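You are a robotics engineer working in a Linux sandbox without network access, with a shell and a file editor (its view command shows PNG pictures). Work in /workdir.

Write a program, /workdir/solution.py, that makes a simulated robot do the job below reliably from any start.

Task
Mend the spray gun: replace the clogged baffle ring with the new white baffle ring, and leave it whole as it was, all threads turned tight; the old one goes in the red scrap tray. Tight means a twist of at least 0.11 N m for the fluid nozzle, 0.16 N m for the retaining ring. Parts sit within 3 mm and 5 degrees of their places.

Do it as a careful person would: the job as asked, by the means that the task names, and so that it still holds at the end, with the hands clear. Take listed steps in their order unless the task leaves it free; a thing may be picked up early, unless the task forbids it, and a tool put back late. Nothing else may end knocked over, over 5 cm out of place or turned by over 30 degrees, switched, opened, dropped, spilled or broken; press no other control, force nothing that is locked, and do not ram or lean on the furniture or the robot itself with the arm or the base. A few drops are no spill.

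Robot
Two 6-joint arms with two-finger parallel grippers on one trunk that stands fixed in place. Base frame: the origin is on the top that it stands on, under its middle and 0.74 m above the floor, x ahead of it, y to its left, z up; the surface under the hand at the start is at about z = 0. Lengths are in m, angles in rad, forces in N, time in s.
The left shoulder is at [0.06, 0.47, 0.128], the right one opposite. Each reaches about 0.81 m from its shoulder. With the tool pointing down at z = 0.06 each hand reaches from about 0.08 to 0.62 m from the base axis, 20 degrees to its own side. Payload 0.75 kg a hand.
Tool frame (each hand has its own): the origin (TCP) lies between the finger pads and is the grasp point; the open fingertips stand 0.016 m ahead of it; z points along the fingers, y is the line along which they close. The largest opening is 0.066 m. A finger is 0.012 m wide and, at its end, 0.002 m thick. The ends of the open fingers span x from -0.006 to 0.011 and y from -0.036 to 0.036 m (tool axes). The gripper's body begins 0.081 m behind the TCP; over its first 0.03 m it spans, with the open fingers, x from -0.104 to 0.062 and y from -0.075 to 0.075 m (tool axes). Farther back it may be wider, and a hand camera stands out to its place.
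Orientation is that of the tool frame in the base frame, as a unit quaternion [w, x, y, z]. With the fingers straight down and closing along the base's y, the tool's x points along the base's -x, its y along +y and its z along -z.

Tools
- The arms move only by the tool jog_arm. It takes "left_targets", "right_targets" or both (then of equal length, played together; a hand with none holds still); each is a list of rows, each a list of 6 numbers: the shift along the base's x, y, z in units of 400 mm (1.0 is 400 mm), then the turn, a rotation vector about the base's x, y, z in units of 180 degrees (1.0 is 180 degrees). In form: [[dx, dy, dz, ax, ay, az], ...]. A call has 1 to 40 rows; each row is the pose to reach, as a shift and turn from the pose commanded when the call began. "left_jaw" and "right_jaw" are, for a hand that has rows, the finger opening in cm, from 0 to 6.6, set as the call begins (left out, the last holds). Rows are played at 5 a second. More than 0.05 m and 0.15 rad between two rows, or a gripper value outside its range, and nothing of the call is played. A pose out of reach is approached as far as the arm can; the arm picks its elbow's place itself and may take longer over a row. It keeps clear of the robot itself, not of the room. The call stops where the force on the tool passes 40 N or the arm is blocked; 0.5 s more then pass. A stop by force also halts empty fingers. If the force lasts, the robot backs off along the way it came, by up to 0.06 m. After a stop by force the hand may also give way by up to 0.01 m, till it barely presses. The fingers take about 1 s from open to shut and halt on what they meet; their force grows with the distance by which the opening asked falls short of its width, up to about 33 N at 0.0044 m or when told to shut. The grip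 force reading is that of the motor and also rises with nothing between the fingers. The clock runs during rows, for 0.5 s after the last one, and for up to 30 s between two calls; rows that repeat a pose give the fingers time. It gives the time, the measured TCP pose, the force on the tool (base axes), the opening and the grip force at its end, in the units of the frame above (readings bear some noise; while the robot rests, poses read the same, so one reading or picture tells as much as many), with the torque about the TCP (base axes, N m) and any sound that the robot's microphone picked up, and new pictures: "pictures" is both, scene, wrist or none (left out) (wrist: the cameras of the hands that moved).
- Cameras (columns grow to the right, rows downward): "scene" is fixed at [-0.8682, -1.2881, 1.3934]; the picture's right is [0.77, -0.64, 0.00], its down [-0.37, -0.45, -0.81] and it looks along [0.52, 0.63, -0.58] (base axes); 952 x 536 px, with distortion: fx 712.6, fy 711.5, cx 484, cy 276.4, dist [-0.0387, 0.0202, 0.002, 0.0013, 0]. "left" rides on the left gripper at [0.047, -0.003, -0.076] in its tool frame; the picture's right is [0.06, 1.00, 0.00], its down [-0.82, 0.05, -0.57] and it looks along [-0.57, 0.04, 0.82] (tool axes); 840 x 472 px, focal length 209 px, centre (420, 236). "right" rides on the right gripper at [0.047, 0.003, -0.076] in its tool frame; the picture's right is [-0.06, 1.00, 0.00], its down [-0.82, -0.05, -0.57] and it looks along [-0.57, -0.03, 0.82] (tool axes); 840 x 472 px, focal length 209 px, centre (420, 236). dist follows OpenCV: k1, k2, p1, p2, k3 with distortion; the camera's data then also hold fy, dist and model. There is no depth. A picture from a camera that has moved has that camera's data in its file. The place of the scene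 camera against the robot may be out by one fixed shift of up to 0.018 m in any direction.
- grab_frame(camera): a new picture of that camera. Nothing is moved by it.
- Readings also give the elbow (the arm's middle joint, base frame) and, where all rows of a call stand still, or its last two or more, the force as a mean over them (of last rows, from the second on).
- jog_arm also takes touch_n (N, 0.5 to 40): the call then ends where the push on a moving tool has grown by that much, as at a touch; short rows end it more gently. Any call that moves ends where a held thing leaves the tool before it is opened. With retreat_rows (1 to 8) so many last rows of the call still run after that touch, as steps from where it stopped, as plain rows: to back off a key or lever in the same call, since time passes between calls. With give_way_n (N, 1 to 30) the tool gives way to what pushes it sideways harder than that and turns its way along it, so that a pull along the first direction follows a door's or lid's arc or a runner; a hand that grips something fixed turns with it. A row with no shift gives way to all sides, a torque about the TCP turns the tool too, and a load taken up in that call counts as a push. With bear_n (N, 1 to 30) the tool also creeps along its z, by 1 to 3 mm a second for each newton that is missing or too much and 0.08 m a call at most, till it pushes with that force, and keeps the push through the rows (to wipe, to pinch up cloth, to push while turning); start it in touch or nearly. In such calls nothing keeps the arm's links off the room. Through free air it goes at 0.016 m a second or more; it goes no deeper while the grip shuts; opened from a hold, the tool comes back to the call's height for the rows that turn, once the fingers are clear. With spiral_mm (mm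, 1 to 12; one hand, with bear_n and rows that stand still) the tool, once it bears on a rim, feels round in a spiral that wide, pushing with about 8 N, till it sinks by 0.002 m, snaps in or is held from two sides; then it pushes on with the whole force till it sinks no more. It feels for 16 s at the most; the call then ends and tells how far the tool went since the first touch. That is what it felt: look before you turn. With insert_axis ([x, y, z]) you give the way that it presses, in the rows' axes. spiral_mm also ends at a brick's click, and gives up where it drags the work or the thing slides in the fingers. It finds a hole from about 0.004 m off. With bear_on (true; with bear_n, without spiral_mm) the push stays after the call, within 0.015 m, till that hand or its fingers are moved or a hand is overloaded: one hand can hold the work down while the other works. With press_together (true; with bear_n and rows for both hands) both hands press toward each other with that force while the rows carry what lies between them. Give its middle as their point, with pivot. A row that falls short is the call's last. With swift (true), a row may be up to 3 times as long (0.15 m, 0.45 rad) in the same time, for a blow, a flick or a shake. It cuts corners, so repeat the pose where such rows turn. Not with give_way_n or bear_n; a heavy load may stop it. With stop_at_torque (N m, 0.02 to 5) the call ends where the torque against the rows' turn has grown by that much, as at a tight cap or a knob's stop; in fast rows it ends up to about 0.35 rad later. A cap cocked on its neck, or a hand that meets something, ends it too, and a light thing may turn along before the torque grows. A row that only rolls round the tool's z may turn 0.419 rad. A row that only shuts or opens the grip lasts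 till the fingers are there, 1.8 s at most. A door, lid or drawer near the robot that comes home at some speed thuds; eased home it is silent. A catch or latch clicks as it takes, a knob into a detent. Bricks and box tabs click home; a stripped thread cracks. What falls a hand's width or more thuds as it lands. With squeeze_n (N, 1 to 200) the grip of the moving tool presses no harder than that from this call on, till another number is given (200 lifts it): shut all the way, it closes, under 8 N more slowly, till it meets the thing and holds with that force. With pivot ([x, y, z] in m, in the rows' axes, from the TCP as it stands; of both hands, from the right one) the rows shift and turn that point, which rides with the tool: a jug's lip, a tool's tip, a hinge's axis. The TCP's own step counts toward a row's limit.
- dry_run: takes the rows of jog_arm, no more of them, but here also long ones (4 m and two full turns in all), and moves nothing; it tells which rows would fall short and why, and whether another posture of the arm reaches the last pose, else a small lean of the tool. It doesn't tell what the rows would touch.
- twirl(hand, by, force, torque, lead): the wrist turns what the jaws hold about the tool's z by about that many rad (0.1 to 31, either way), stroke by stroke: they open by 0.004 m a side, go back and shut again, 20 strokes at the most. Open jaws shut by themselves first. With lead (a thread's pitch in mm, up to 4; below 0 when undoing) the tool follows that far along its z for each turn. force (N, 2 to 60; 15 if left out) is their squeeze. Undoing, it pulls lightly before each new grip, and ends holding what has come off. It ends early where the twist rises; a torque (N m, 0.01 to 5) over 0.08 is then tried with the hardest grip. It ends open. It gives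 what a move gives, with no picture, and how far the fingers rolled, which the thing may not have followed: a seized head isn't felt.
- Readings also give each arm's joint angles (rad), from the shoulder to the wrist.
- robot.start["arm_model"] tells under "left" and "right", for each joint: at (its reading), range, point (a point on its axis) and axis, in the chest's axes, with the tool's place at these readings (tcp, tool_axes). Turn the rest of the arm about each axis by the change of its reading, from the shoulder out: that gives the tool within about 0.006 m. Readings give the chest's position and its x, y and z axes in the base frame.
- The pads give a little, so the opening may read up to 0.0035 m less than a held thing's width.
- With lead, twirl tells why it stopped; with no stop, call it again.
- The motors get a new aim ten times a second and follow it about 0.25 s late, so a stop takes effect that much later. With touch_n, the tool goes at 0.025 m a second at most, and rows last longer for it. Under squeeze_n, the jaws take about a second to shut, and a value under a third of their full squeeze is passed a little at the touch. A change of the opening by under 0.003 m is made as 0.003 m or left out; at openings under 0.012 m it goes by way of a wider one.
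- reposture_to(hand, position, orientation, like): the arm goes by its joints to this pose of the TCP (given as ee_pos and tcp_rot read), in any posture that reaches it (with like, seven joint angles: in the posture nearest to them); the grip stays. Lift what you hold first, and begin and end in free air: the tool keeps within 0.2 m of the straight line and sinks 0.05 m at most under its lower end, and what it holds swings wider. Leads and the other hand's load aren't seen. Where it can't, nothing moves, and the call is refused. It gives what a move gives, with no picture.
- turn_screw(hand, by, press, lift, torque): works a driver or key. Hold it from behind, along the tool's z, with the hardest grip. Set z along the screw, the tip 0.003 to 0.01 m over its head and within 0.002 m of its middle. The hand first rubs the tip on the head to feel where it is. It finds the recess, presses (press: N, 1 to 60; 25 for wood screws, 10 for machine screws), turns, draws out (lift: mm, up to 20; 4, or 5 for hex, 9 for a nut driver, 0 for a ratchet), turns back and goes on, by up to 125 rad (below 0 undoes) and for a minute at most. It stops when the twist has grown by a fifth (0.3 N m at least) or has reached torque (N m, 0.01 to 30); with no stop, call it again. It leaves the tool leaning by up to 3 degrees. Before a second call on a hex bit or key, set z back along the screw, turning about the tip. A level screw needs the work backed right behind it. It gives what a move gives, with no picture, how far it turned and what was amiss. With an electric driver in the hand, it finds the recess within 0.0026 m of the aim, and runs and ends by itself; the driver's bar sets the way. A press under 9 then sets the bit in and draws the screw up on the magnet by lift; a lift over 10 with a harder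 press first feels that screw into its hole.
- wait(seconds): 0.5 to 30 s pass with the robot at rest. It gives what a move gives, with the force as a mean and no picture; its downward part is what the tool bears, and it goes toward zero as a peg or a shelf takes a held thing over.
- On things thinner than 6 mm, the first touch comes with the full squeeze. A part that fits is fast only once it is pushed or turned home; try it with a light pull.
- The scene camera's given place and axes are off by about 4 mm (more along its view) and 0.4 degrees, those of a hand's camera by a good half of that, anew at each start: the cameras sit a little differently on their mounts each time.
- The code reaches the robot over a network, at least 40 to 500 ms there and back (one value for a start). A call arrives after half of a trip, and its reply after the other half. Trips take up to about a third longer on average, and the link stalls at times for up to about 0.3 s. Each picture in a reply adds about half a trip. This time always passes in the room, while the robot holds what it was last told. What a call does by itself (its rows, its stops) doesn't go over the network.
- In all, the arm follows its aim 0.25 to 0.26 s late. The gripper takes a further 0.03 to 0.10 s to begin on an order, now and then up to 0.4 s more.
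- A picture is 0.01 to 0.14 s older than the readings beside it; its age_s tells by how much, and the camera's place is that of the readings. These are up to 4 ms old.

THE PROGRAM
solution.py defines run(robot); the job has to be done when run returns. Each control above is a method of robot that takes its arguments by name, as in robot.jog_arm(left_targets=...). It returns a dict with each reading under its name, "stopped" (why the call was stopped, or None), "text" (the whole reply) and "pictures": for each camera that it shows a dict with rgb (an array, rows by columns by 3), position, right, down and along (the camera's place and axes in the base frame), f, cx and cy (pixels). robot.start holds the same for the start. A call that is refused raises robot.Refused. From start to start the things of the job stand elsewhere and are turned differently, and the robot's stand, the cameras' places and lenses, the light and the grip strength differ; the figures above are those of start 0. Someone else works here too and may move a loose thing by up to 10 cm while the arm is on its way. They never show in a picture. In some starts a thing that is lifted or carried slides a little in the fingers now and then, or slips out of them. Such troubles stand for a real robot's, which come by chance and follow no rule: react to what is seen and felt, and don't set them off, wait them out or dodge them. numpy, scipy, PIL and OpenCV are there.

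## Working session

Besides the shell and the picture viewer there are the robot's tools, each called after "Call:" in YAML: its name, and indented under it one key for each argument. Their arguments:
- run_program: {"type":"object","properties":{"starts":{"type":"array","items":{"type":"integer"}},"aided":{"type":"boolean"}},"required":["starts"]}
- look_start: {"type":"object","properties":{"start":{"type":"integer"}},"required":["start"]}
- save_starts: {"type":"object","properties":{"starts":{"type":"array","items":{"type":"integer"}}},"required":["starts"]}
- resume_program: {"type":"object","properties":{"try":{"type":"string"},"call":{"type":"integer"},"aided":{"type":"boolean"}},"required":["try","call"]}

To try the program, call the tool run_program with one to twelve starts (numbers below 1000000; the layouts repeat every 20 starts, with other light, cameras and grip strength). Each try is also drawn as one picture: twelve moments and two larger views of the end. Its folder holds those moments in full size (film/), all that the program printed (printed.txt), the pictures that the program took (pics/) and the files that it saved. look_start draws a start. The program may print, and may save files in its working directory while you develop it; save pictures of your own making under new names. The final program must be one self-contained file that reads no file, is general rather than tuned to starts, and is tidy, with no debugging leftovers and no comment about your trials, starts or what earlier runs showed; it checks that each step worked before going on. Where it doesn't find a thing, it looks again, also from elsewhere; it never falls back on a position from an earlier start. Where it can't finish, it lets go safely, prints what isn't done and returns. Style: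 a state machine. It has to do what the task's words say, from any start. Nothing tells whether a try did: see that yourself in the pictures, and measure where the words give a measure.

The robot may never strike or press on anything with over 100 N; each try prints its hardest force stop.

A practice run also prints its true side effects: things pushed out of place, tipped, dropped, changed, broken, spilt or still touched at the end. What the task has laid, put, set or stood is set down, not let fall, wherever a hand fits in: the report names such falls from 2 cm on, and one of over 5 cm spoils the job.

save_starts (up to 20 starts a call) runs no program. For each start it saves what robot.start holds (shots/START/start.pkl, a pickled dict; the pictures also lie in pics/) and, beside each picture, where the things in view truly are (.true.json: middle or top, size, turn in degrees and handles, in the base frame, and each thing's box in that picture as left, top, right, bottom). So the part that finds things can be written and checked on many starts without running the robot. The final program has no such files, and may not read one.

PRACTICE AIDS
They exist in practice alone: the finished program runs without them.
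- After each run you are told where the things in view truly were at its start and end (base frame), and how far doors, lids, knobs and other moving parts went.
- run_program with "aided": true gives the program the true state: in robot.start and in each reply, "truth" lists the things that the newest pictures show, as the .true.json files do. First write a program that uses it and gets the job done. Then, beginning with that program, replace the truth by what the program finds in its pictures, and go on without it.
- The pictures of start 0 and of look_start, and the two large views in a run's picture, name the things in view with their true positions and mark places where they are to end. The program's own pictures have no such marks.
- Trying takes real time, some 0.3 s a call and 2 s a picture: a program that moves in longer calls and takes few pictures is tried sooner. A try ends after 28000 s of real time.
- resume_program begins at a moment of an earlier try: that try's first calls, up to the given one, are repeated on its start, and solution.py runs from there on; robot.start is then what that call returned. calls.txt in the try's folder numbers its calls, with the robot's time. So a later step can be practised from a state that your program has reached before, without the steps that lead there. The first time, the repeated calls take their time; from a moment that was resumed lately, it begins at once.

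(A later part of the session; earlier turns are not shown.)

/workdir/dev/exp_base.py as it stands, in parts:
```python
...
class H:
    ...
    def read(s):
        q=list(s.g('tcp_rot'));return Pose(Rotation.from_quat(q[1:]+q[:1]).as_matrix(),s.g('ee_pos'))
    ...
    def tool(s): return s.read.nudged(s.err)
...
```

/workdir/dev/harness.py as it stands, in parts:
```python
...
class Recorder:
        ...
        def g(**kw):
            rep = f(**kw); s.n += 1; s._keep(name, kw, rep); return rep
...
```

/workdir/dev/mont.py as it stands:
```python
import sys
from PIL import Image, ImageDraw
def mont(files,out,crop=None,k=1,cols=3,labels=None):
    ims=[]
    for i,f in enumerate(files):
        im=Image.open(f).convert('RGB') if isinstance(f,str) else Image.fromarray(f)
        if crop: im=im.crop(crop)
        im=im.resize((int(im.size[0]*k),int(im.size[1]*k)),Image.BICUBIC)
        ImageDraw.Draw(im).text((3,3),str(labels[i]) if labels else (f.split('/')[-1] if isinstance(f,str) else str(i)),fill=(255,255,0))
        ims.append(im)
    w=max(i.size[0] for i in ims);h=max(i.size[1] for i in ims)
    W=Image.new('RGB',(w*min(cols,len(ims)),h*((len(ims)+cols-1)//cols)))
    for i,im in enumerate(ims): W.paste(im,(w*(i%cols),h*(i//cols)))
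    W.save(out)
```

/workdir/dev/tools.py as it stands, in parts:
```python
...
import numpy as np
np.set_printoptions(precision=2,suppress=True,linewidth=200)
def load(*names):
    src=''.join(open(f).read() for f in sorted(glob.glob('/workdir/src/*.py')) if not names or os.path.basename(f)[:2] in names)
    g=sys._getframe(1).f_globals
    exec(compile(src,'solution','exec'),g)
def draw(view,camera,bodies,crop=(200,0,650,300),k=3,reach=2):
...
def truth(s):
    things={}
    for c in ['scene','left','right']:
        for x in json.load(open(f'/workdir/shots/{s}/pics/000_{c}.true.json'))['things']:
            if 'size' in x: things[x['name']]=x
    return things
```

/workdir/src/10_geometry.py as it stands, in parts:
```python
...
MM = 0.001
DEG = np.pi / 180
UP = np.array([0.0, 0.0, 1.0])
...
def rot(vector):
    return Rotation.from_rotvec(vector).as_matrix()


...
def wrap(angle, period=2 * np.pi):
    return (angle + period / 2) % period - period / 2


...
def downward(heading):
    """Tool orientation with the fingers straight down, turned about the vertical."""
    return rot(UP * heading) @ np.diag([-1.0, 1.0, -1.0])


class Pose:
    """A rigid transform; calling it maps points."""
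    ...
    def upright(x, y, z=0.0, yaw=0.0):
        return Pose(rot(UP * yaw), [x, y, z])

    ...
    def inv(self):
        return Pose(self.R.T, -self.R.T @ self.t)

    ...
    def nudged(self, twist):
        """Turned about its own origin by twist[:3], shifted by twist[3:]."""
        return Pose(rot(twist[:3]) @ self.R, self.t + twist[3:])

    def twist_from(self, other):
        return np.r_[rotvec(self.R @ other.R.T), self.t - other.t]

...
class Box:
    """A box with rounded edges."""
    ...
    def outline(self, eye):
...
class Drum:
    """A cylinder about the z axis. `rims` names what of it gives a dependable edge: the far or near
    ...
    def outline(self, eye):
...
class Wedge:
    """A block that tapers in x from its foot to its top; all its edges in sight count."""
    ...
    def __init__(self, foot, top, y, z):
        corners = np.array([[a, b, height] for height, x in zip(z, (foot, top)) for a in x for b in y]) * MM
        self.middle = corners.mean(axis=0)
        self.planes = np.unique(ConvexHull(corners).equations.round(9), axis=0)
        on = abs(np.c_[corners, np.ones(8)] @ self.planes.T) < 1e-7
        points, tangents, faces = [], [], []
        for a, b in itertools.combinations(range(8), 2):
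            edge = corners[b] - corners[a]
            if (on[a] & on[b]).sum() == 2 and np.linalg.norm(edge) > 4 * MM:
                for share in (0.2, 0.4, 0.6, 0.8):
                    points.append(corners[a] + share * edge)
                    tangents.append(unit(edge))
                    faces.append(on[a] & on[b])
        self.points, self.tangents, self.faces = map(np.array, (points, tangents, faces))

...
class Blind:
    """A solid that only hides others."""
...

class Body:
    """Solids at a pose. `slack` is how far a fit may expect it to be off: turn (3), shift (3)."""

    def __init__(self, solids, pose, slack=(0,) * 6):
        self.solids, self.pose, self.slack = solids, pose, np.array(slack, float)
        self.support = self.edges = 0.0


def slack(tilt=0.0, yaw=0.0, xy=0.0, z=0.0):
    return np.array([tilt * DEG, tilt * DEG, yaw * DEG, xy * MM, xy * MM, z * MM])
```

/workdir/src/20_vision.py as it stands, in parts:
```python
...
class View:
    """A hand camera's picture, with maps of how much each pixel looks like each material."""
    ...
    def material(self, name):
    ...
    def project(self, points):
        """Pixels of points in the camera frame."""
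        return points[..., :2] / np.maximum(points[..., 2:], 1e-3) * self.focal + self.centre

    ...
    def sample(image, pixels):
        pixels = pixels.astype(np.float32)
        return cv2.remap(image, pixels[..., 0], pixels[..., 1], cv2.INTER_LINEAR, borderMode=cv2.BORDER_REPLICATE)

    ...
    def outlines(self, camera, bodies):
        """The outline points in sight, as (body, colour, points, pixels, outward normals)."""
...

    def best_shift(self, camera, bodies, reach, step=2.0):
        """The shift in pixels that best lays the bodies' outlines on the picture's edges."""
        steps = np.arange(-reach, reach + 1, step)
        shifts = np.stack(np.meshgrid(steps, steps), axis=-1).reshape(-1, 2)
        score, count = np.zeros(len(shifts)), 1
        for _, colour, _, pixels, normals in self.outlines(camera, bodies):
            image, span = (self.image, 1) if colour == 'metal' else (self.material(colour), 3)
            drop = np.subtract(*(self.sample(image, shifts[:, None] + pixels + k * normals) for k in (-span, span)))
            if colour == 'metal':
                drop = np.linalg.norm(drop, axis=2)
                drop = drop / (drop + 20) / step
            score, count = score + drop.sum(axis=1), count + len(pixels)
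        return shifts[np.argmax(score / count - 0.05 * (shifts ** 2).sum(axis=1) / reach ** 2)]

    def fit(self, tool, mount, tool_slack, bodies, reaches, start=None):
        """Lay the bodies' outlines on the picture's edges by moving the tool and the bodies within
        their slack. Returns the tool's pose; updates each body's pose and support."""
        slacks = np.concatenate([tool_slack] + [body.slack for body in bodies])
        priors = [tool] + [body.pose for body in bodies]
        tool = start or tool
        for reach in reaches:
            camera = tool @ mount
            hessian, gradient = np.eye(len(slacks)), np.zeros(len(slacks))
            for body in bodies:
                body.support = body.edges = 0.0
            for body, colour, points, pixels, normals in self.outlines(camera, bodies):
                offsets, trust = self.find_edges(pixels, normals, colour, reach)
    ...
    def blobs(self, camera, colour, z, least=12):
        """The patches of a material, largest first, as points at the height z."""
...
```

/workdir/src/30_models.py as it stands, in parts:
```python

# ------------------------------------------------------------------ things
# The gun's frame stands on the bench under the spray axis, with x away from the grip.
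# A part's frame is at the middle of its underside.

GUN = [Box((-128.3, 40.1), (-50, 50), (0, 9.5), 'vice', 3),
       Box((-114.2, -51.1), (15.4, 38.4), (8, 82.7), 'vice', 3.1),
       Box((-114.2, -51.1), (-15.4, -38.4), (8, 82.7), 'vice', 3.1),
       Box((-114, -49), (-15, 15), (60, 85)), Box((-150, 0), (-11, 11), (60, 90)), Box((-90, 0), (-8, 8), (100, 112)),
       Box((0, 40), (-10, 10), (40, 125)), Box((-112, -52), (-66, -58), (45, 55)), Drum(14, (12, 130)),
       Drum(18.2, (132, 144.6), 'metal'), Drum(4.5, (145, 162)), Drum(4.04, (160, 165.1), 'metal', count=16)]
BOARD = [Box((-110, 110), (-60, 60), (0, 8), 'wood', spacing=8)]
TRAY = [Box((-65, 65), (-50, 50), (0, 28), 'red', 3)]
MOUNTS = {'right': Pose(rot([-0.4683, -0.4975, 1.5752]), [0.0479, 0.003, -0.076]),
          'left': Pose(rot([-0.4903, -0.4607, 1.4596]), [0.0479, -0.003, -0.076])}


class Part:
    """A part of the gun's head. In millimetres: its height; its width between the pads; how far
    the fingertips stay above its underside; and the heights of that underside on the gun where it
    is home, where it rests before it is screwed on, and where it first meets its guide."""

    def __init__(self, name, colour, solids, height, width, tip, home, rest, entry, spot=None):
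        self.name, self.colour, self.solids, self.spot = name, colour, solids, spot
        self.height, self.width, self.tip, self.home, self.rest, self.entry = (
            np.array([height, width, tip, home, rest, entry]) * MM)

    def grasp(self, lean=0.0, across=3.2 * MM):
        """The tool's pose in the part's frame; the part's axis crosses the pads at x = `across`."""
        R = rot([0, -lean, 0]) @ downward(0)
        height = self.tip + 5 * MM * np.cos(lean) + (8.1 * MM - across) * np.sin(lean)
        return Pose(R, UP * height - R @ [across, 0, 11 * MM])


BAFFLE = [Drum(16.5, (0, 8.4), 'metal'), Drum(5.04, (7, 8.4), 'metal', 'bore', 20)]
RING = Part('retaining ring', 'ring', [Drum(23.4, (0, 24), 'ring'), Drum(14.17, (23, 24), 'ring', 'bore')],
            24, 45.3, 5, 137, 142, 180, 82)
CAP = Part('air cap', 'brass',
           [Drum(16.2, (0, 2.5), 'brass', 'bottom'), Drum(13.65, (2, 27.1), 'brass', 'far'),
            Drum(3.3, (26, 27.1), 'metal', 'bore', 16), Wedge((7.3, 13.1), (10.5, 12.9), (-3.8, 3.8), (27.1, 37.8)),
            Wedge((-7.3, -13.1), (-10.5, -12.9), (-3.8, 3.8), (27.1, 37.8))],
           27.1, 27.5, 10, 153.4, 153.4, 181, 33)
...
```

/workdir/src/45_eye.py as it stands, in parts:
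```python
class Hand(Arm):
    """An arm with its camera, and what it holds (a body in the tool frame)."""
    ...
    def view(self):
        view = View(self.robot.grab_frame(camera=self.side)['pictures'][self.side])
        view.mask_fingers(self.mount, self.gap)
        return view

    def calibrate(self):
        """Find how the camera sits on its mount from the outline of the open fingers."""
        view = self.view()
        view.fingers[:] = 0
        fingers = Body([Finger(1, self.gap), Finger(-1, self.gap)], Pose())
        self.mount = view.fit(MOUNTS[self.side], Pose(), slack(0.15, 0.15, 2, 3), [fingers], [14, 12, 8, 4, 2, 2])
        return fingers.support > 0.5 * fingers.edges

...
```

```bash
cd /workdir && cp -r src dev/src_v0 && python3 - <<'E'
p='src/10_geometry.py';s=open(p).read()
a=s.index('class Body:')
s=s[:a]+'''class Body:
    """Solids at a pose. `slack` is how far a fit may expect it to be from its prior: turn (3), shift (3)."""

    def __init__(self, solids, pose, slack=(0,) * 6):
        self.solids, self.pose, self.slack = solids, pose, np.array(slack, float)
        self.prior = None
        self.support = self.edges = 0.0

    def seen(self, share, least):
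        """Whether the last fit found enough of its outline."""
        return self.support > max(share * self.edges, least)

    def shadow(self, frame=Pose()):
        return Body([Blind(solid) for solid in self.solids], frame @ self.pose)


def slack(tilt=0.0, yaw=0.0, xy=0.0, z=0.0):
    return np.array([tilt * DEG, tilt * DEG, yaw * DEG, xy * MM, xy * MM, z * MM])


def grid(reach, step):
    """All twists within a reach, a step apart."""
    axes = [np.arange(-round(r / s), round(r / s) + 1) * s if r else [0.0] for r, s in zip(reach, step)]
    return np.stack(np.meshgrid(*axes), axis=-1).reshape(-1, 6)
'''
open(p,'w').write(s)
p='src/20_vision.py';s=open(p).read()
a=s.index('    def best_shift');b=s.index('    def fit(')
s=s[:a]+'''    def edginess(self, pixels, normals, colour, span):
        """How much the material seems to end at each pixel, across the given normals."""
        if colour == 'metal':
            across, along = (np.linalg.norm(self.sample(self.image, pixels + way) - self.sample(self.image, pixels - way), axis=-1)
                             for way in (normals, normals[:, ::-1] * [-1, 1]))
            score = (across - along) / (across + along + 10) * (span < 2)
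        else:
            score = np.subtract(*(self.sample(self.material(colour), pixels + k * normals) for k in (-span, span)))
        return score * (self.sample(self.fingers, pixels) == 0) * ((pixels > 0) & (pixels < self.size)).all(axis=-1)

    def search(self, camera, body, reach, step, others=(), span=1.5):
        """The best score of the body's outline within a reach of its pose, and the pose that has it."""
        twists = grid(reach, step)
        turns = Rotation.from_rotvec(twists[:, :3]).as_matrix()
        score, count = np.zeros(len(twists)), 10
        for owner, colour, points, _, normals in self.outlines(camera, [body, *others]):
            if owner is body:
                moved = (points - body.pose.t) @ turns.transpose(0, 2, 1) + body.pose.t + twists[:, None, 3:]
                score += self.edginess(self.project(camera.inv()(moved)), normals, colour, span).sum(axis=1)
                count += len(points)
        score = score / count - 0.02 * ((twists / np.maximum(reach, 1e-9)) ** 2).sum(axis=1)
        return score.max(), body.pose.nudged(twists[score.argmax()])

'''+s[b:]
s=s.replace("priors = [tool] + [body.pose for body in bodies]","priors = [tool] + [body.prior or body.pose for body in bodies]")
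open(p,'w').write(s)
E
cat > dev/t5.py <<'E'
import sys;sys.path.insert(0,'/workdir/dev')
from tools import *
load('10','20','30','40','45')
import time
def locate(view,tool,mount,solids,colour,middle,period):
    camera=tool@mount;guesses=[]
    for patch in view.blobs(camera,colour,middle[2],150)[:4]:
        centre=np.median(patch,axis=0)
        if not (0<centre[0]<.55 and abs(centre[1])<.6): continue
        for yaw in np.arange(0,period,10*DEG):
            body=Body(solids,Pose.upright(*centre-rot(UP*yaw)@middle,yaw))
            guesses.append(view.search(camera,body,slack(0,0,48),slack(0,0,6),span=5))
    best=None
    for score,pose in sorted(guesses,key=lambda g:-g[0])[:3]:
        body=Body(solids,pose,slack(0,10,40));T=view.fit(tool,mount,slack(4,0,0,10),[body],[16,12,10,8,6,4,3,2,2])
        if best is None or body.support>best[0].support: best=(body,T,score)
    return best
if __name__=='__main__':
  ims=[];lab=[]
  for s in eval(sys.argv[1]):
    st=pickle.load(open(f'shots/{s}/start.pkl','rb'));t=truth(s)
    class R:
        start=st
        def grab_frame(self,camera): return st
    for side in ('right','left'):
        h=Hand(R(),side);ok=h.calibrate();v=h.view();out=[];B=[]
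        for name,solids,colour,middle,period in [('retaining ring',[x if x.colour!='metal' else Blind(x) for x in GUN]+[Drum(23.4,(137,191),None)],'vice',np.array([-.055,0,.03]),2*np.pi),('gun parts board',BOARD,'wood',UP*.008,np.pi) if side=='right' else ('red scrap tray',TRAY,'red',UP*.02,np.pi)]:
            t0=time.time();b=locate(v,h.pose,h.mount,solids,colour,middle,period)
            if b is None: out.append('none');continue
            body,T,score=b;e=T.twist_from(h.pose)
            out.append(f'{score:.2f} {body.support:3.0f}/{body.edges:3.0f} d{(body.pose.t[:2]-t[name]["centre"][:2])*1000} y{wrap(body.pose.yaw-t[name]["yaw"]*DEG,period)/DEG:.0f} e{e[:2]/DEG} {e[5]*1000:.0f} {time.time()-t0:.1f}s')
            body.pose=h.pose@T.inv()@body.pose;B.append(body)
        print(s,side[0],int(ok),' | '.join(out));ims.append(draw(v,h.camera,B,crop=(120,0,720,260),k=1));lab.append(f'{s}{side[0]}')
  mont(ims,'v/a.png',cols=3,labels=lab)
E
sed -i 's/precision=2/precision=1/' dev/tools.py; python3 dev/t5.py 'range(20)'
```

```text
0 r 1 0.67  53/ 90 d[-9.8 -3.7] y0 e[-4.4  0.4] 3 0.4s | 0.72  84/ 84 d[-2.7  6. ] y1 e[-2.5 -0.5] 0 0.1s
0 l 1 0.44  67/101 d[ 0.1 -2.1] y-0 e[-0.3 -2.1] -7 0.4s | 0.77  67/ 76 d[14.1 28.7] y-1 e[ 5.7 -3.8] -17 0.1s
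1 r 1 0.74  55/ 58 d[-2.4 -1.7] y3 e[ 0.3 -0.6] -2 0.5s | 0.72  69/ 69 d[ 5.3 -7.1] y4 e[-0.   0.7] 1 0.1s
1 l 1 0.68  64/ 83 d[5.  7.4] y2 e[ 1.9 -0.7] -2 0.5s | 0.72  39/ 41 d[-5.4 -4. ] y3 e[ 0.1 -1.2] 8 0.1s
2 r 1 0.43  58/ 80 d[5.7 6.1] y-1 e[-0.7  2.7] 5 0.4s | 0.77  84/ 84 d[ 1.9 10. ] y-2 e[0.6 2.9] 2 0.1s
2 l 1 0.19  13/ 72 d[359.3  54.1] y-149 e[-0.9  0.9] 0 0.2s | 0.61  29/ 33 d[-11.6  16.6] y-89 e[2.8 0.7] -1 0.1s
3 r 1 0.27  35/ 48 d[-42.3 -20.8] y4 e[-0.6  0.9] 1 0.5s | 0.78  69/ 69 d[-20.2  -0.7] y5 e[1.  0.9] -0 0.1s
3 l 1 0.67  60/ 80 d[-8.4  7. ] y-3 e[0.5 1.9] 2 0.4s | 0.87  70/ 71 d[12.7 13.9] y-2 e[ 1.6 -0.4] 4 0.1s
4 r 1 0.47  52/ 71 d[-0.9 -2. ] y0 e[-1.6 -0.7] 0 0.4s | 0.81  84/ 84 d[-1.7  3.5] y0 e[-0.8 -0.2] -0 0.1s
4 l 1 0.50  47/ 76 d[-33.7 108.9] y-179 e[5.2 2.5] 2 0.4s | 0.77  76/ 76 d[0.1 4.4] y1 e[ 1.2 -3.5] 11 0.1s
5 r 1 0.52  63/ 91 d[1.6 7.9] y-1 e[-0.1 -0.1] -0 0.2s | 0.84  86/ 86 d[0.3 4.1] y-0 e[-0.3 -0.3] 2 0.1s
5 l 1 0.62  56/ 73 d[9.1 9.2] y-2 e[-2.4 -2.6] 1 0.4s | 0.88  69/ 76 d[22.6 28.1] y-1 e[ 2.1 -4. ] -13 0.1s
6 r 1 0.66  51/104 d[11.7 83.9] y179 e[1.1 3.5] -1 0.3s | 0.73  85/ 85 d[ 6.7 -2. ] y-1 e[ 1.8 -0.5] 0 0.1s
6 l 1 0.68  65/101 d[11.1  5. ] y3 e[-1.3 -2. ] 9 0.4s | 0.86  69/ 76 d[-4.4 12.3] y3 e[-0.4 -2.2] 16 0.1s
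7 r 1 0.52  44/ 76 d[ -2.  -10.4] y3 e[ 0.5 -0.1] 3 0.4s | 0.69  84/ 84 d[ 3.4 -1.5] y2 e[1.7 0.6] 0 0.1s
7 l 1 0.54  50/ 76 d[10.9 -7. ] y2 e[-2.2  1.7] -2 0.3s | 0.66  37/ 42 d[ 6.9 -4.9] y1 e[-1.9  0.2] 2 0.1s
8 r 1 0.64  53/ 89 d[ 8.5 16.4] y-5 e[-2.6 -1. ] -4 0.5s | 0.86  70/ 70 d[-12.4  11.5] y-5 e[-3.4 -0.2] -1 0.1s
8 l 1 0.54  58/ 80 d[-3.4  8.3] y-1 e[-0.6 -2.8] -5 0.3s | 0.71  69/ 76 d[ 5.1 31. ] y-1 e[ 3.5 -3.6] -12 0.1s
9 r 1 0.57  80/ 94 d[ 2.2 -4.3] y-2 e[-1.3 -0.7] -2 0.4s | 0.89  85/ 85 d[-3.6 -2.9] y-2 e[-0.6 -0.7] -1 0.1s
9 l 1 0.63  63/ 82 d[-0.6  2. ] y0 e[1.  1.6] -0 0.3s | 0.85  68/ 76 d[18.  17.9] y2 e[ 4.1 -2.5] -11 0.1s
10 r 1 0.63  67/ 89 d[10.4  4.1] y-3 e[0.9 0.7] -2 0.4s | 0.77  71/ 71 d[-2.7  3.7] y-3 e[0.8 1.2] -1 0.1s
10 l 1 0.35  25/ 43 d[-1.1 79.7] y90 e[-0.5  1.4] 1 0.3s | 0.86  67/ 76 d[-5.6 -5.2] y-3 e[-2.1 -1.4] -5 0.1s
11 r 1 0.63  67/ 93 d[  8.4 -14.4] y-2 e[1.7 0.5] 4 0.4s | 0.79  85/ 85 d[ 7.8 -4.8] y-2 e[ 3.7 -0.8] 2 0.1s
11 l 1 0.70  84/107 d[-7.8  5.6] y-1 e[ 3.6 -2.5] -0 0.4s | 0.87  69/ 76 d[16.9 24.5] y-0 e[ 7.3 -6.3] -14 0.1s
12 r 1 0.70  59/ 84 d[-2.9 -1.8] y2 e[-1.4  1.8] -1 0.4s | 0.85  85/ 85 d[13.5  3.3] y1 e[-0.6  0.2] 1 0.1s
12 l 1 0.49  54/101 d[-15.3  -6. ] y-0 e[ 0.6 -1.6] -6 0.2s | 0.87  72/ 76 d[-3.1 -3.3] y-1 e[ 2.2 -3.1] 10 0.1s
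13 r 1 0.56  61/ 93 d[ 9.8 12.9] y-4 e[-1.5  2.2] 0 0.4s | 0.77  85/ 85 d[-2.6  8.6] y-4 e[-1.1  1.9] 1 0.1s
13 l 1 0.18  13/ 67 d[258.1 -74.3] y-129 e[-1.9  2.7] 2 0.5s | 0.67  31/ 36 d[  5.7 -11.1] y2 e[-0.2  1.4] 0 0.1s
14 r 1 0.40  47/ 97 d[374.7 -79. ] y159 e[  5.3 -11. ] 5 0.4s | 0.78  85/ 85 d[13.5  5.4] y6 e[0.6 1.2] 1 0.1s
14 l 1 0.48  59/ 93 d[ 2.5 -5.4] y0 e[ 2.3 -2.2] -2 0.4s | 0.86  74/ 76 d[-2.4  5.5] y1 e[ 3.8 -1.4] 5 0.1s
15 r 1 0.25  51/ 96 d[9.3 2. ] y-1 e[ 5.  -0.6] 3 0.2s | 0.37  62/ 86 d[3. 1.] y-2 e[ 5.5 -0.5] 1 0.1s
15 l 1 0.46  44/ 75 d[-7.8 -4.3] y2 e[4.3 0.4] -4 0.4s | 0.80  60/ 70 d[-2.6  3.5] y1 e[ 5.7 -1.9] 3 0.1s
16 r 1 0.63  73/ 99 d[4.1 5.3] y1 e[ 0.8 -0.7] -5 0.4s | 0.76  85/ 85 d[ 9.  -1.5] y-0 e[-0.  -1.5] -0 0.1s
16 l 1 0.36  49/ 82 d[-6.7 -3.5] y-0 e[1.9 0.2] -4 0.4s | 0.86  75/ 76 d[2.1 2.6] y-0 e[ 2.2 -0.8] 9 0.1s
17 r 1 0.48  46/ 69 d[-9.3 -7.8] y1 e[-1.2 -2.1] 9 0.4s | 0.34  85/ 85 d[ 4.9 -1.8] y1 e[ 0.4 -3.5] -0 0.1s
17 l 1 0.68  68/ 86 d[ 1.1 -0.7] y0 e[0.3 2.2] -1 0.4s | 0.88  76/ 76 d[4.6 2.1] y1 e[0.1 1.5] 11 0.1s
18 r 1 0.66  65/ 97 d[4.2 0.8] y-3 e[-0.4  0.4] 1 0.3s | 0.71  84/ 84 d[-5.8  3.3] y-3 e[0.2 0.2] 1 0.1s
18 l 1 0.54  64/ 87 d[ 7.6 -9.6] y2 e[1.5 1.6] -4 0.3s | 0.88  72/ 76 d[10.7 -3.5] y1 e[ 3.  -0.1] 12 0.1s
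19 r 1 0.72  48/ 86 d[7.3 0.6] y-2 e[-1.   1.7] 7 0.5s | 0.72  81/ 84 d[-13.1 -15.2] y-2 e[-3.3  3.5] -17 0.1s
19 l 1 0.53  50/ 96 d[21.9 -5.8] y-6 e[-4.7 -6.9] -16 0.5s | 0.76  68/ 76 d[39.6 29.2] y-5 e[ 2.  -3.5] -13 0.1s
```

View /workdir/v/a.png

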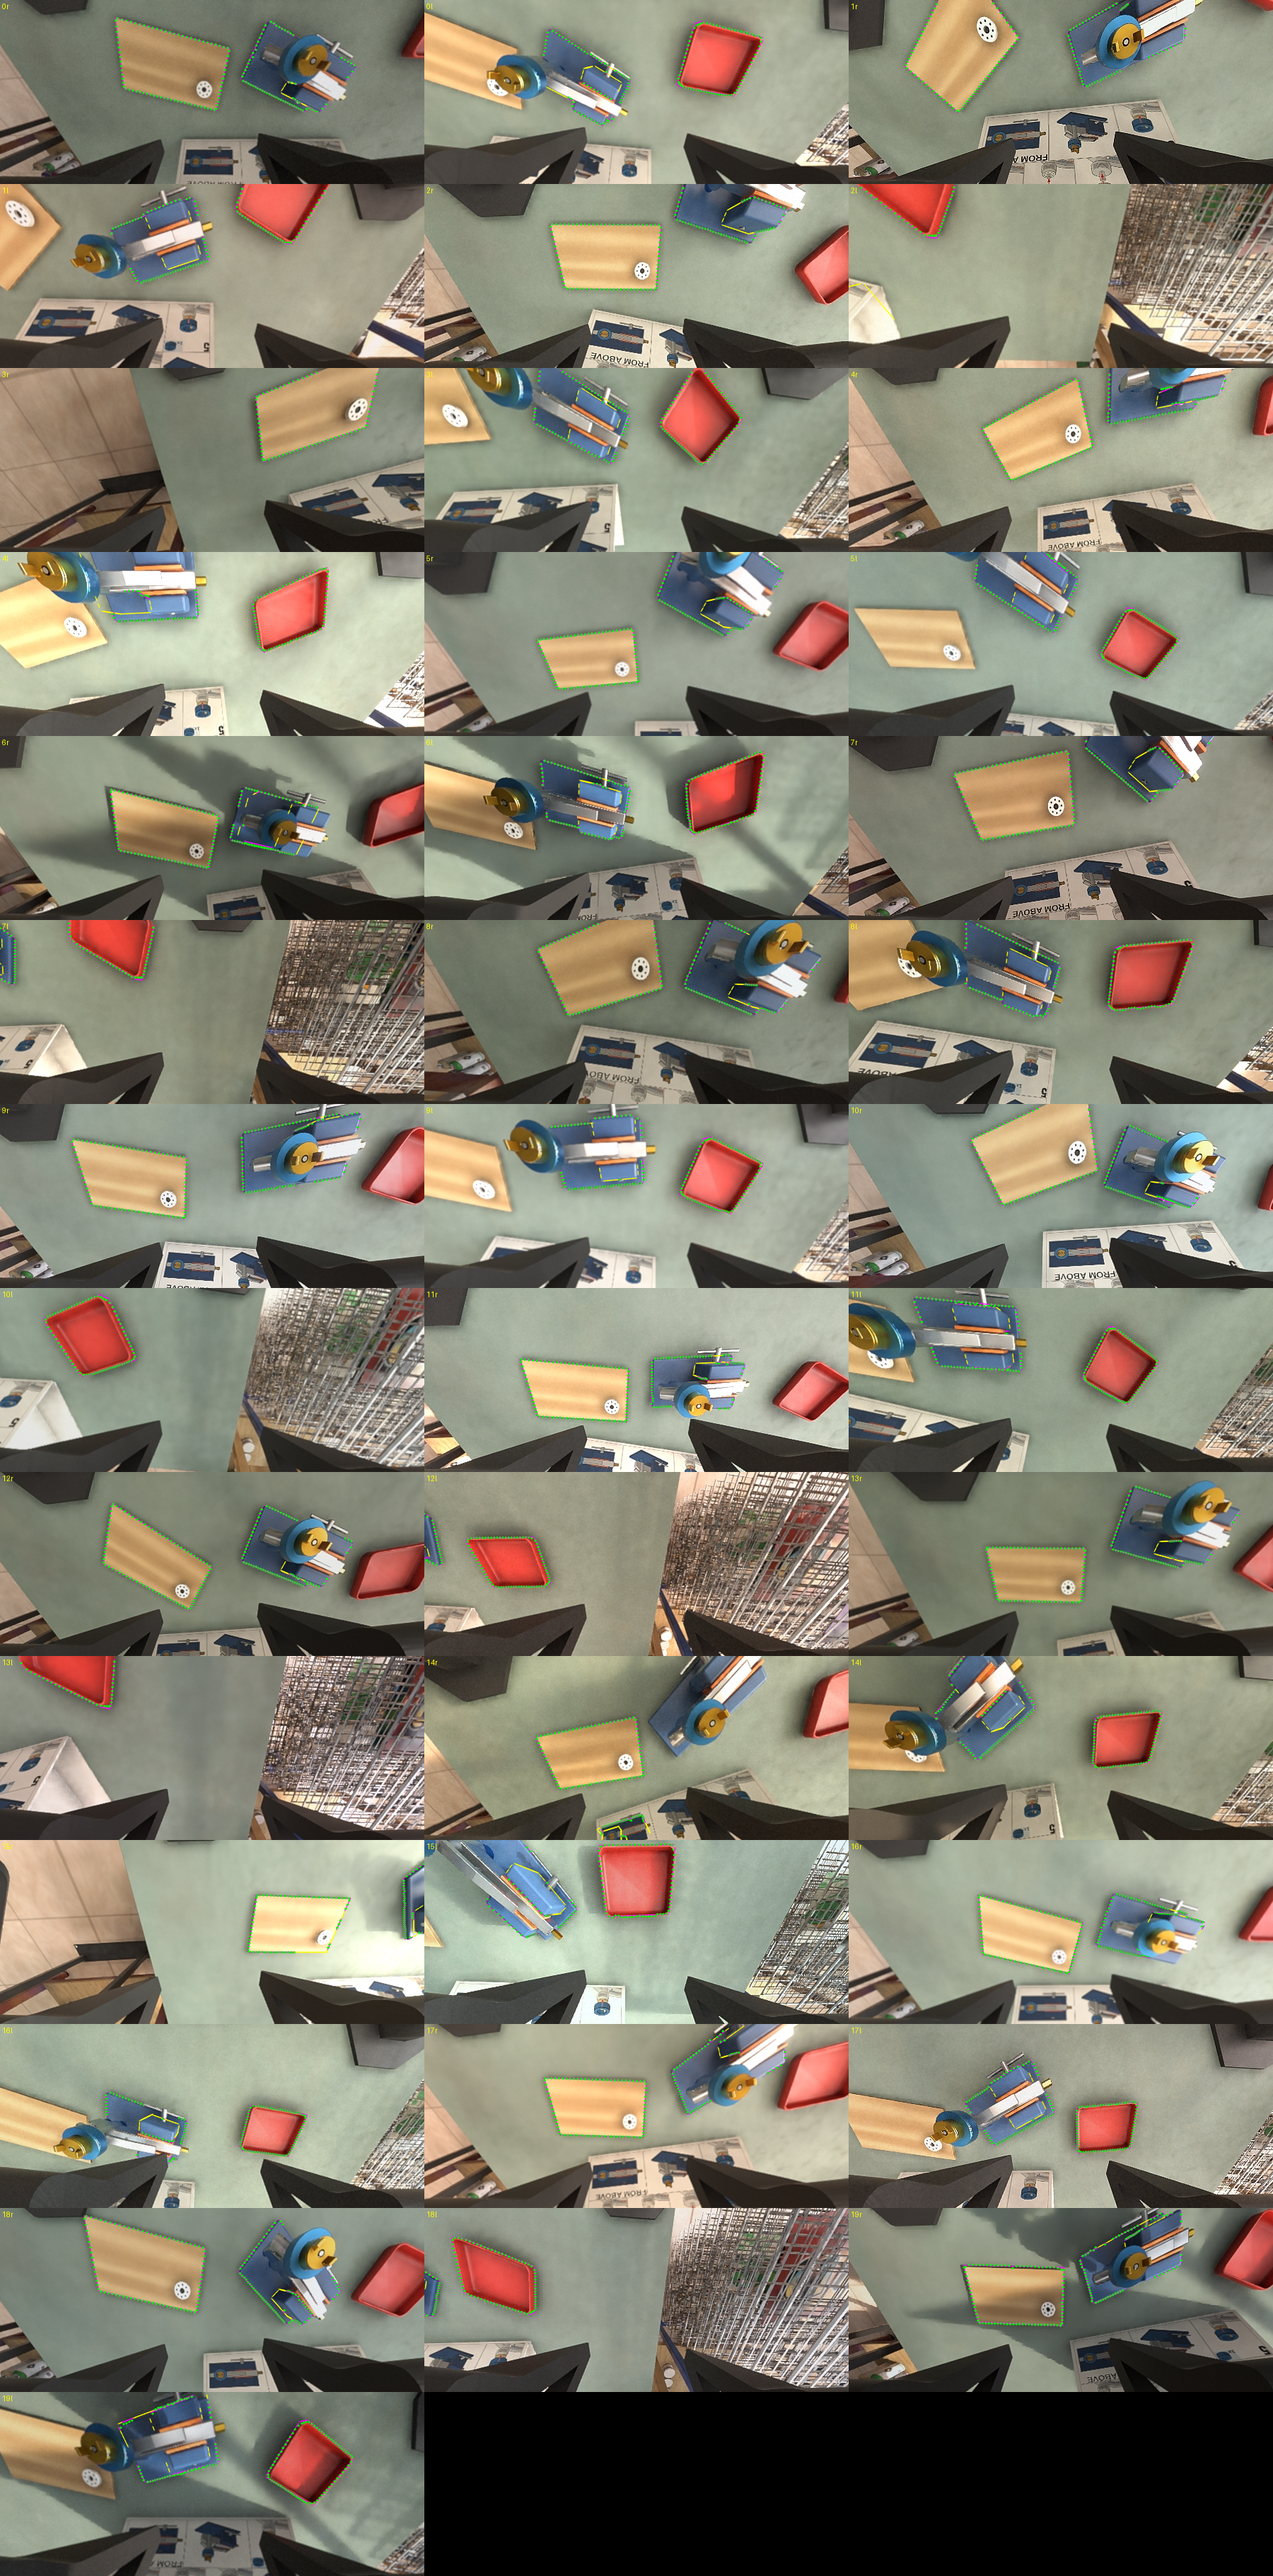

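```bash
cd /workdir && python3 - <<'E'
p='src/20_vision.py';s=open(p).read()
a=s.index('    def search(');b=s.index('    def fit(')
s=s[:a]+'''    def search(self, camera, bodies, reach, step, others=(), span=1.5):
        """The twist about the first body's origin that best lays the bodies' outlines on the
        picture's edges, and its score."""
        twists, origin = grid(reach, step), bodies[0].pose.t
        turns = Rotation.from_rotvec(twists[:, :3]).as_matrix()
        score, count = np.zeros(len(twists)), 10
        for owner, colour, points, _, normals in self.outlines(camera, [*bodies, *others]):
            if owner in bodies:
                moved = (points - origin) @ turns.transpose(0, 2, 1) + origin + twists[:, None, 3:]
                score += self.edginess(self.project(camera.inv()(moved)), normals, colour, span).sum(axis=1)
                count += len(points)
        score = score / count - 0.02 * ((twists / np.maximum(reach, 1e-9)) ** 2).sum(axis=1)
        return twists[score.argmax()], score.max()

'''+s[b:]
open(p,'w').write(s)

open('src/30_models.py','w').write('''

# ------------------------------------------------------------------ things
# The gun's frame stands on the bench under the spray axis, with x away from the grip.
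# A part's frame is at the middle of its underside.

class Station:
    """A thing on the bench that a hand takes its bearings from. It is looked for around patches
    of a colour that lie at `mark` in its frame, and looks the same after a turn by `period`."""

    def __init__(self, name, solids, colour, mark, period, floor):
        self.name, self.solids, self.colour, self.period = name, solids, colour, period
        self.mark, self.floor = np.array(mark) * MM, floor * MM


class Part:
    """A part of the gun's head. In millimetres: its width between the pads; how far the fingertips
    stay above its underside; the heights of that underside on the gun where it is home, where it
    rests before it is screwed on, and where it clears all; and its place along the board."""

    def __init__(self, name, colour, solids, width, tip, home, rest, clear, spot=0, tight=0.0):
        self.name, self.colour, self.solids, self.tight = name, colour, solids, tight
        self.width, self.tip, self.home, self.rest, self.clear, self.spot = (
            np.array([width, tip, home, rest, clear, spot]) * MM)
        self.radius = solids[0].radius
        self.height = max(solid.top for solid in solids)

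    def grasp(self, lean=0.0, across=3 * MM):
        """The tool's pose in the part's frame; the part's axis crosses the pads at x = `across`."""
        R = rot([0, -lean, 0]) @ downward(0)
        corner = max((x * MM - across) * np.sin(lean) for x in (-1.8, 8.1))
        return Pose(R, UP * (self.tip + 5 * MM * np.cos(lean) + corner) - R @ [across, 0, 11 * MM])


GUN = Station('spray gun', [
    Box((-128.3, 40.1), (-50, 50), (0, 9.5), 'vice', 3),
    Box((-114.2, -51.1), (15.4, 38.4), (8, 82.7), 'vice', 3.1), Box((-114.2, -51.1), (-15.4, -38.4), (8, 82.7), 'vice', 3.1),
    Box((-114, -49), (-15, 15), (60, 85)), Box((-150, 0), (-11, 11), (60, 90)), Box((-90, 0), (-8, 8), (100, 112)),
    Box((0, 40), (-10, 10), (40, 125)), Box((-112, -52), (-66, -58), (45, 55)), Drum(14, (12, 130))],
    'orange', (-82, 0, 80), 2 * np.pi, 9.5)
BOARD = Station('parts board', [Box((-110, 110), (-60, 60), (0, 8), 'wood', spacing=8)], 'wood', (0, 0, 8), np.pi, 8)
TRAY = Station('scrap tray', [Box((-65, 65), (-50, 50), (0, 28), 'red', 3)], 'red', (0, 0, 20), np.pi, 4)
NECK = [Drum(18.2, (132, 144.6), 'metal'), Drum(4.5, (145, 162)), Drum(4.04, (160, 165.1), 'metal', count=16)]
PIN_SEAT = 14.5 * MM

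BAFFLE = [Drum(16.5, (0, 8.4), 'metal'), Drum(5.04, (7, 8.4), 'metal', 'bore', 20)]
RING = Part('retaining ring', 'ring', [Drum(23.4, (0, 24), 'ring'), Drum(14.17, (23, 24), 'ring', 'bore')],
            45.2, 5, 137, 142, 194, 82, tight=0.16)
CAP = Part('air cap', 'brass',
           [Drum(16.2, (0, 2.5), 'brass', 'bottom'), Drum(13.65, (2, 27.1), 'brass', 'far'),
            Drum(3.3, (26, 27.1), 'metal', 'bore', 16), Wedge((7.3, 13.1), (10.5, 12.9), (-3.8, 3.8), (27.1, 37.8)),
            Wedge((-7.3, -13.1), (-10.5, -12.9), (-3.8, 3.8), (27.1, 37.8))],
           27, 11, 153.4, 153.4, 184, 33)
NOZZLE = Part('fluid nozzle', 'steel',
              [Drum(9.8, (0, 13.2), 'metal', 'far near bottom', 32), Drum(6, (13, 18)),
               Drum(1.97, (20, 27.8), 'metal', count=16)], 18.5, 3, 153.4, 159, 168, -20, tight=0.11)
OLD_BAFFLE = Part('clogged baffle ring', 'green', BAFFLE, 32, 2.3, 145, 145, 168)
NEW_BAFFLE = Part('white baffle ring', 'white', BAFFLE, 32, 2.3, 145, 145, 168)

MOUNTS = {'right': Pose(rot([-0.4683, -0.4975, 1.5752]), [0.047, 0.003, -0.076]),
          'left': Pose(rot([-0.4903, -0.4607, 1.4596]), [0.047, -0.003, -0.076])}
''')
p='src/10_geometry.py';s=open(p).read()
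s=s.replace("        self.middle = corners.mean(axis=0)\n        self.planes","        self.middle, self.top = corners.mean(axis=0), z[1] * MM\n        self.planes")
open(p,'w').write(s)
E
cat > dev/t6.py <<'E'
import sys;sys.path.insert(0,'/workdir/dev')
from tools import *
load('10','20','30')
ims=[]
for s in [0,4,6,14,15,19,2,8]:
    st=pickle.load(open(f'shots/{s}/start.pkl','rb'))
    v=View(st['pictures']['left' if s in(4,15,19) else 'right'])
    m=np.dstack([v.material('orange'),v.material('wood'),v.material('vice')])*255
    ims+= [v.rgb[:240,120:720],m.astype(np.uint8)[:240,120:720]]
mont(ims,'v/a.png',cols=4,k=.75)
E
python3 dev/t6.py; python3 - <<'E'
import pickle,numpy as np
m=pickle.load(open('/workdir/shots/9/start.pkl','rb'))['arm_model']['right']
for k in m: print(k,m[k])
for s in range(20):
    st=pickle.load(open(f'/workdir/shots/{s}/start.pkl','rb'));print(s,st['left_ee_pos'],st['right_ee_pos'],np.round(st['right_tcp_rot'],2),end='\n' if s%2 else ' | ')
E
```

```text
at [1.04388, 0.20595, 0.0, 1.04475, 0.00227, 1.90625, 1.03899]
range [[-3.05433, 3.05433], [-1.81514, 1.22173], [0.0, 0.0], [0.03491, 3.10669], [-3.05433, 3.05433], [-1.8326, 2.19911], [-3.05433, 3.05433]]
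point [[0.06, -0.47, -0.048], [0.06, -0.47, 0.0], [0.06, -0.47, 0.0], [0.1202, -0.3666, 0.2815], [0.2157, -0.2025, 0.3444], [0.2634, -0.1205, 0.3759], [0.2624, -0.1217, 0.2712]]
axis [[0.0, 0.0, 1.0], [-0.8643, 0.5029, 0.0], [0.0, 0.0, 0.0], [-0.8643, 0.5029, 0.0], [0.4774, 0.8204, 0.3146], [-0.8647, 0.5023, 0.0022], [-0.0096, -0.0122, -0.9999]]
slides [False, False, False, False, False, False, False]
tcp [0.2615, -0.1229, 0.1762]
tool_axes [[-1.0, -0.0047, 0.0089], [-0.0049, 0.9999, -0.0122], [-0.0088, -0.0122, -0.9999]]
0 [0.2804, 0.0685, 0.3035] [0.305, -0.1781, 0.3046] [-0.   -0.    1.   -0.01] | 1 [0.2582, 0.13, 0.3043] [0.2787, -0.0767, 0.3035] [-0.   -0.    1.   -0.01]
2 [0.3976, 0.4691, 0.3] [0.292, -0.1989, 0.3049] [-0. -0.  1. -0.] | 3 [0.3041, 0.1807, 0.3043] [0.3009, -0.4703, 0.3251] [-0. -0.  1. -0.]
4 [0.2693, 0.1041, 0.3043] [0.3038, -0.1804, 0.3345] [-0. -0.  1. -0.] | 5 [0.2719, 0.0978, 0.304] [0.2622, -0.1211, 0.3043] [-0. -0.  1. -0.]
6 [0.3095, 0.1706, 0.3047] [0.2779, -0.079, 0.3036] [-0.   -0.    1.   -0.01] | 7 [0.3009, 0.4704, 0.3248] [0.2923, -0.1982, 0.3047] [-0.   -0.    1.   -0.01]
8 [0.2757, 0.0849, 0.3035] [0.2996, -0.1866, 0.3043] [-0. -0.  1. -0.] | 9 [0.2734, 0.0923, 0.3035] [0.2614, -0.1227, 0.3043] [-0.   -0.    1.   -0.01]
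10 [0.3004, 0.4705, 0.325] [0.2954, -0.2959, 0.3052] [-0.  0.  1. -0.] | 11 [0.31, 0.1698, 0.3046] [0.2624, -0.1209, 0.3044] [-0.   -0.    1.   -0.01]
12 [0.301, 0.4697, 0.3253] [0.2981, -0.1894, 0.3048] [-0. -0.  1. -0.] | 13 [0.3975, 0.4693, 0.3003] [0.2791, -0.2165, 0.305] [-0. -0.  1. -0.]
14 [0.2819, 0.0607, 0.3033] [0.2994, -0.1876, 0.3048] [-0. -0.  1. -0.] | 15 [0.3179, 0.2716, 0.3049] [0.3004, -0.4702, 0.3249] [-0.01 -0.    1.   -0.  ]
16 [0.2619, 0.1226, 0.3041] [0.301, -0.1857, 0.3048] [-0. -0.  1. -0.] | 17 [0.271, 0.0986, 0.3039] [0.3039, -0.1799, 0.3324] [-0. -0.  1. -0.]
18 [0.3009, 0.4696, 0.3252] [0.2964, -0.1918, 0.3046] [-0. -0.  1. -0.] | 19 [0.284, 0.055, 0.3054] [0.306, -0.1769, 0.3314] [-0.   -0.    1.   -0.01]
```

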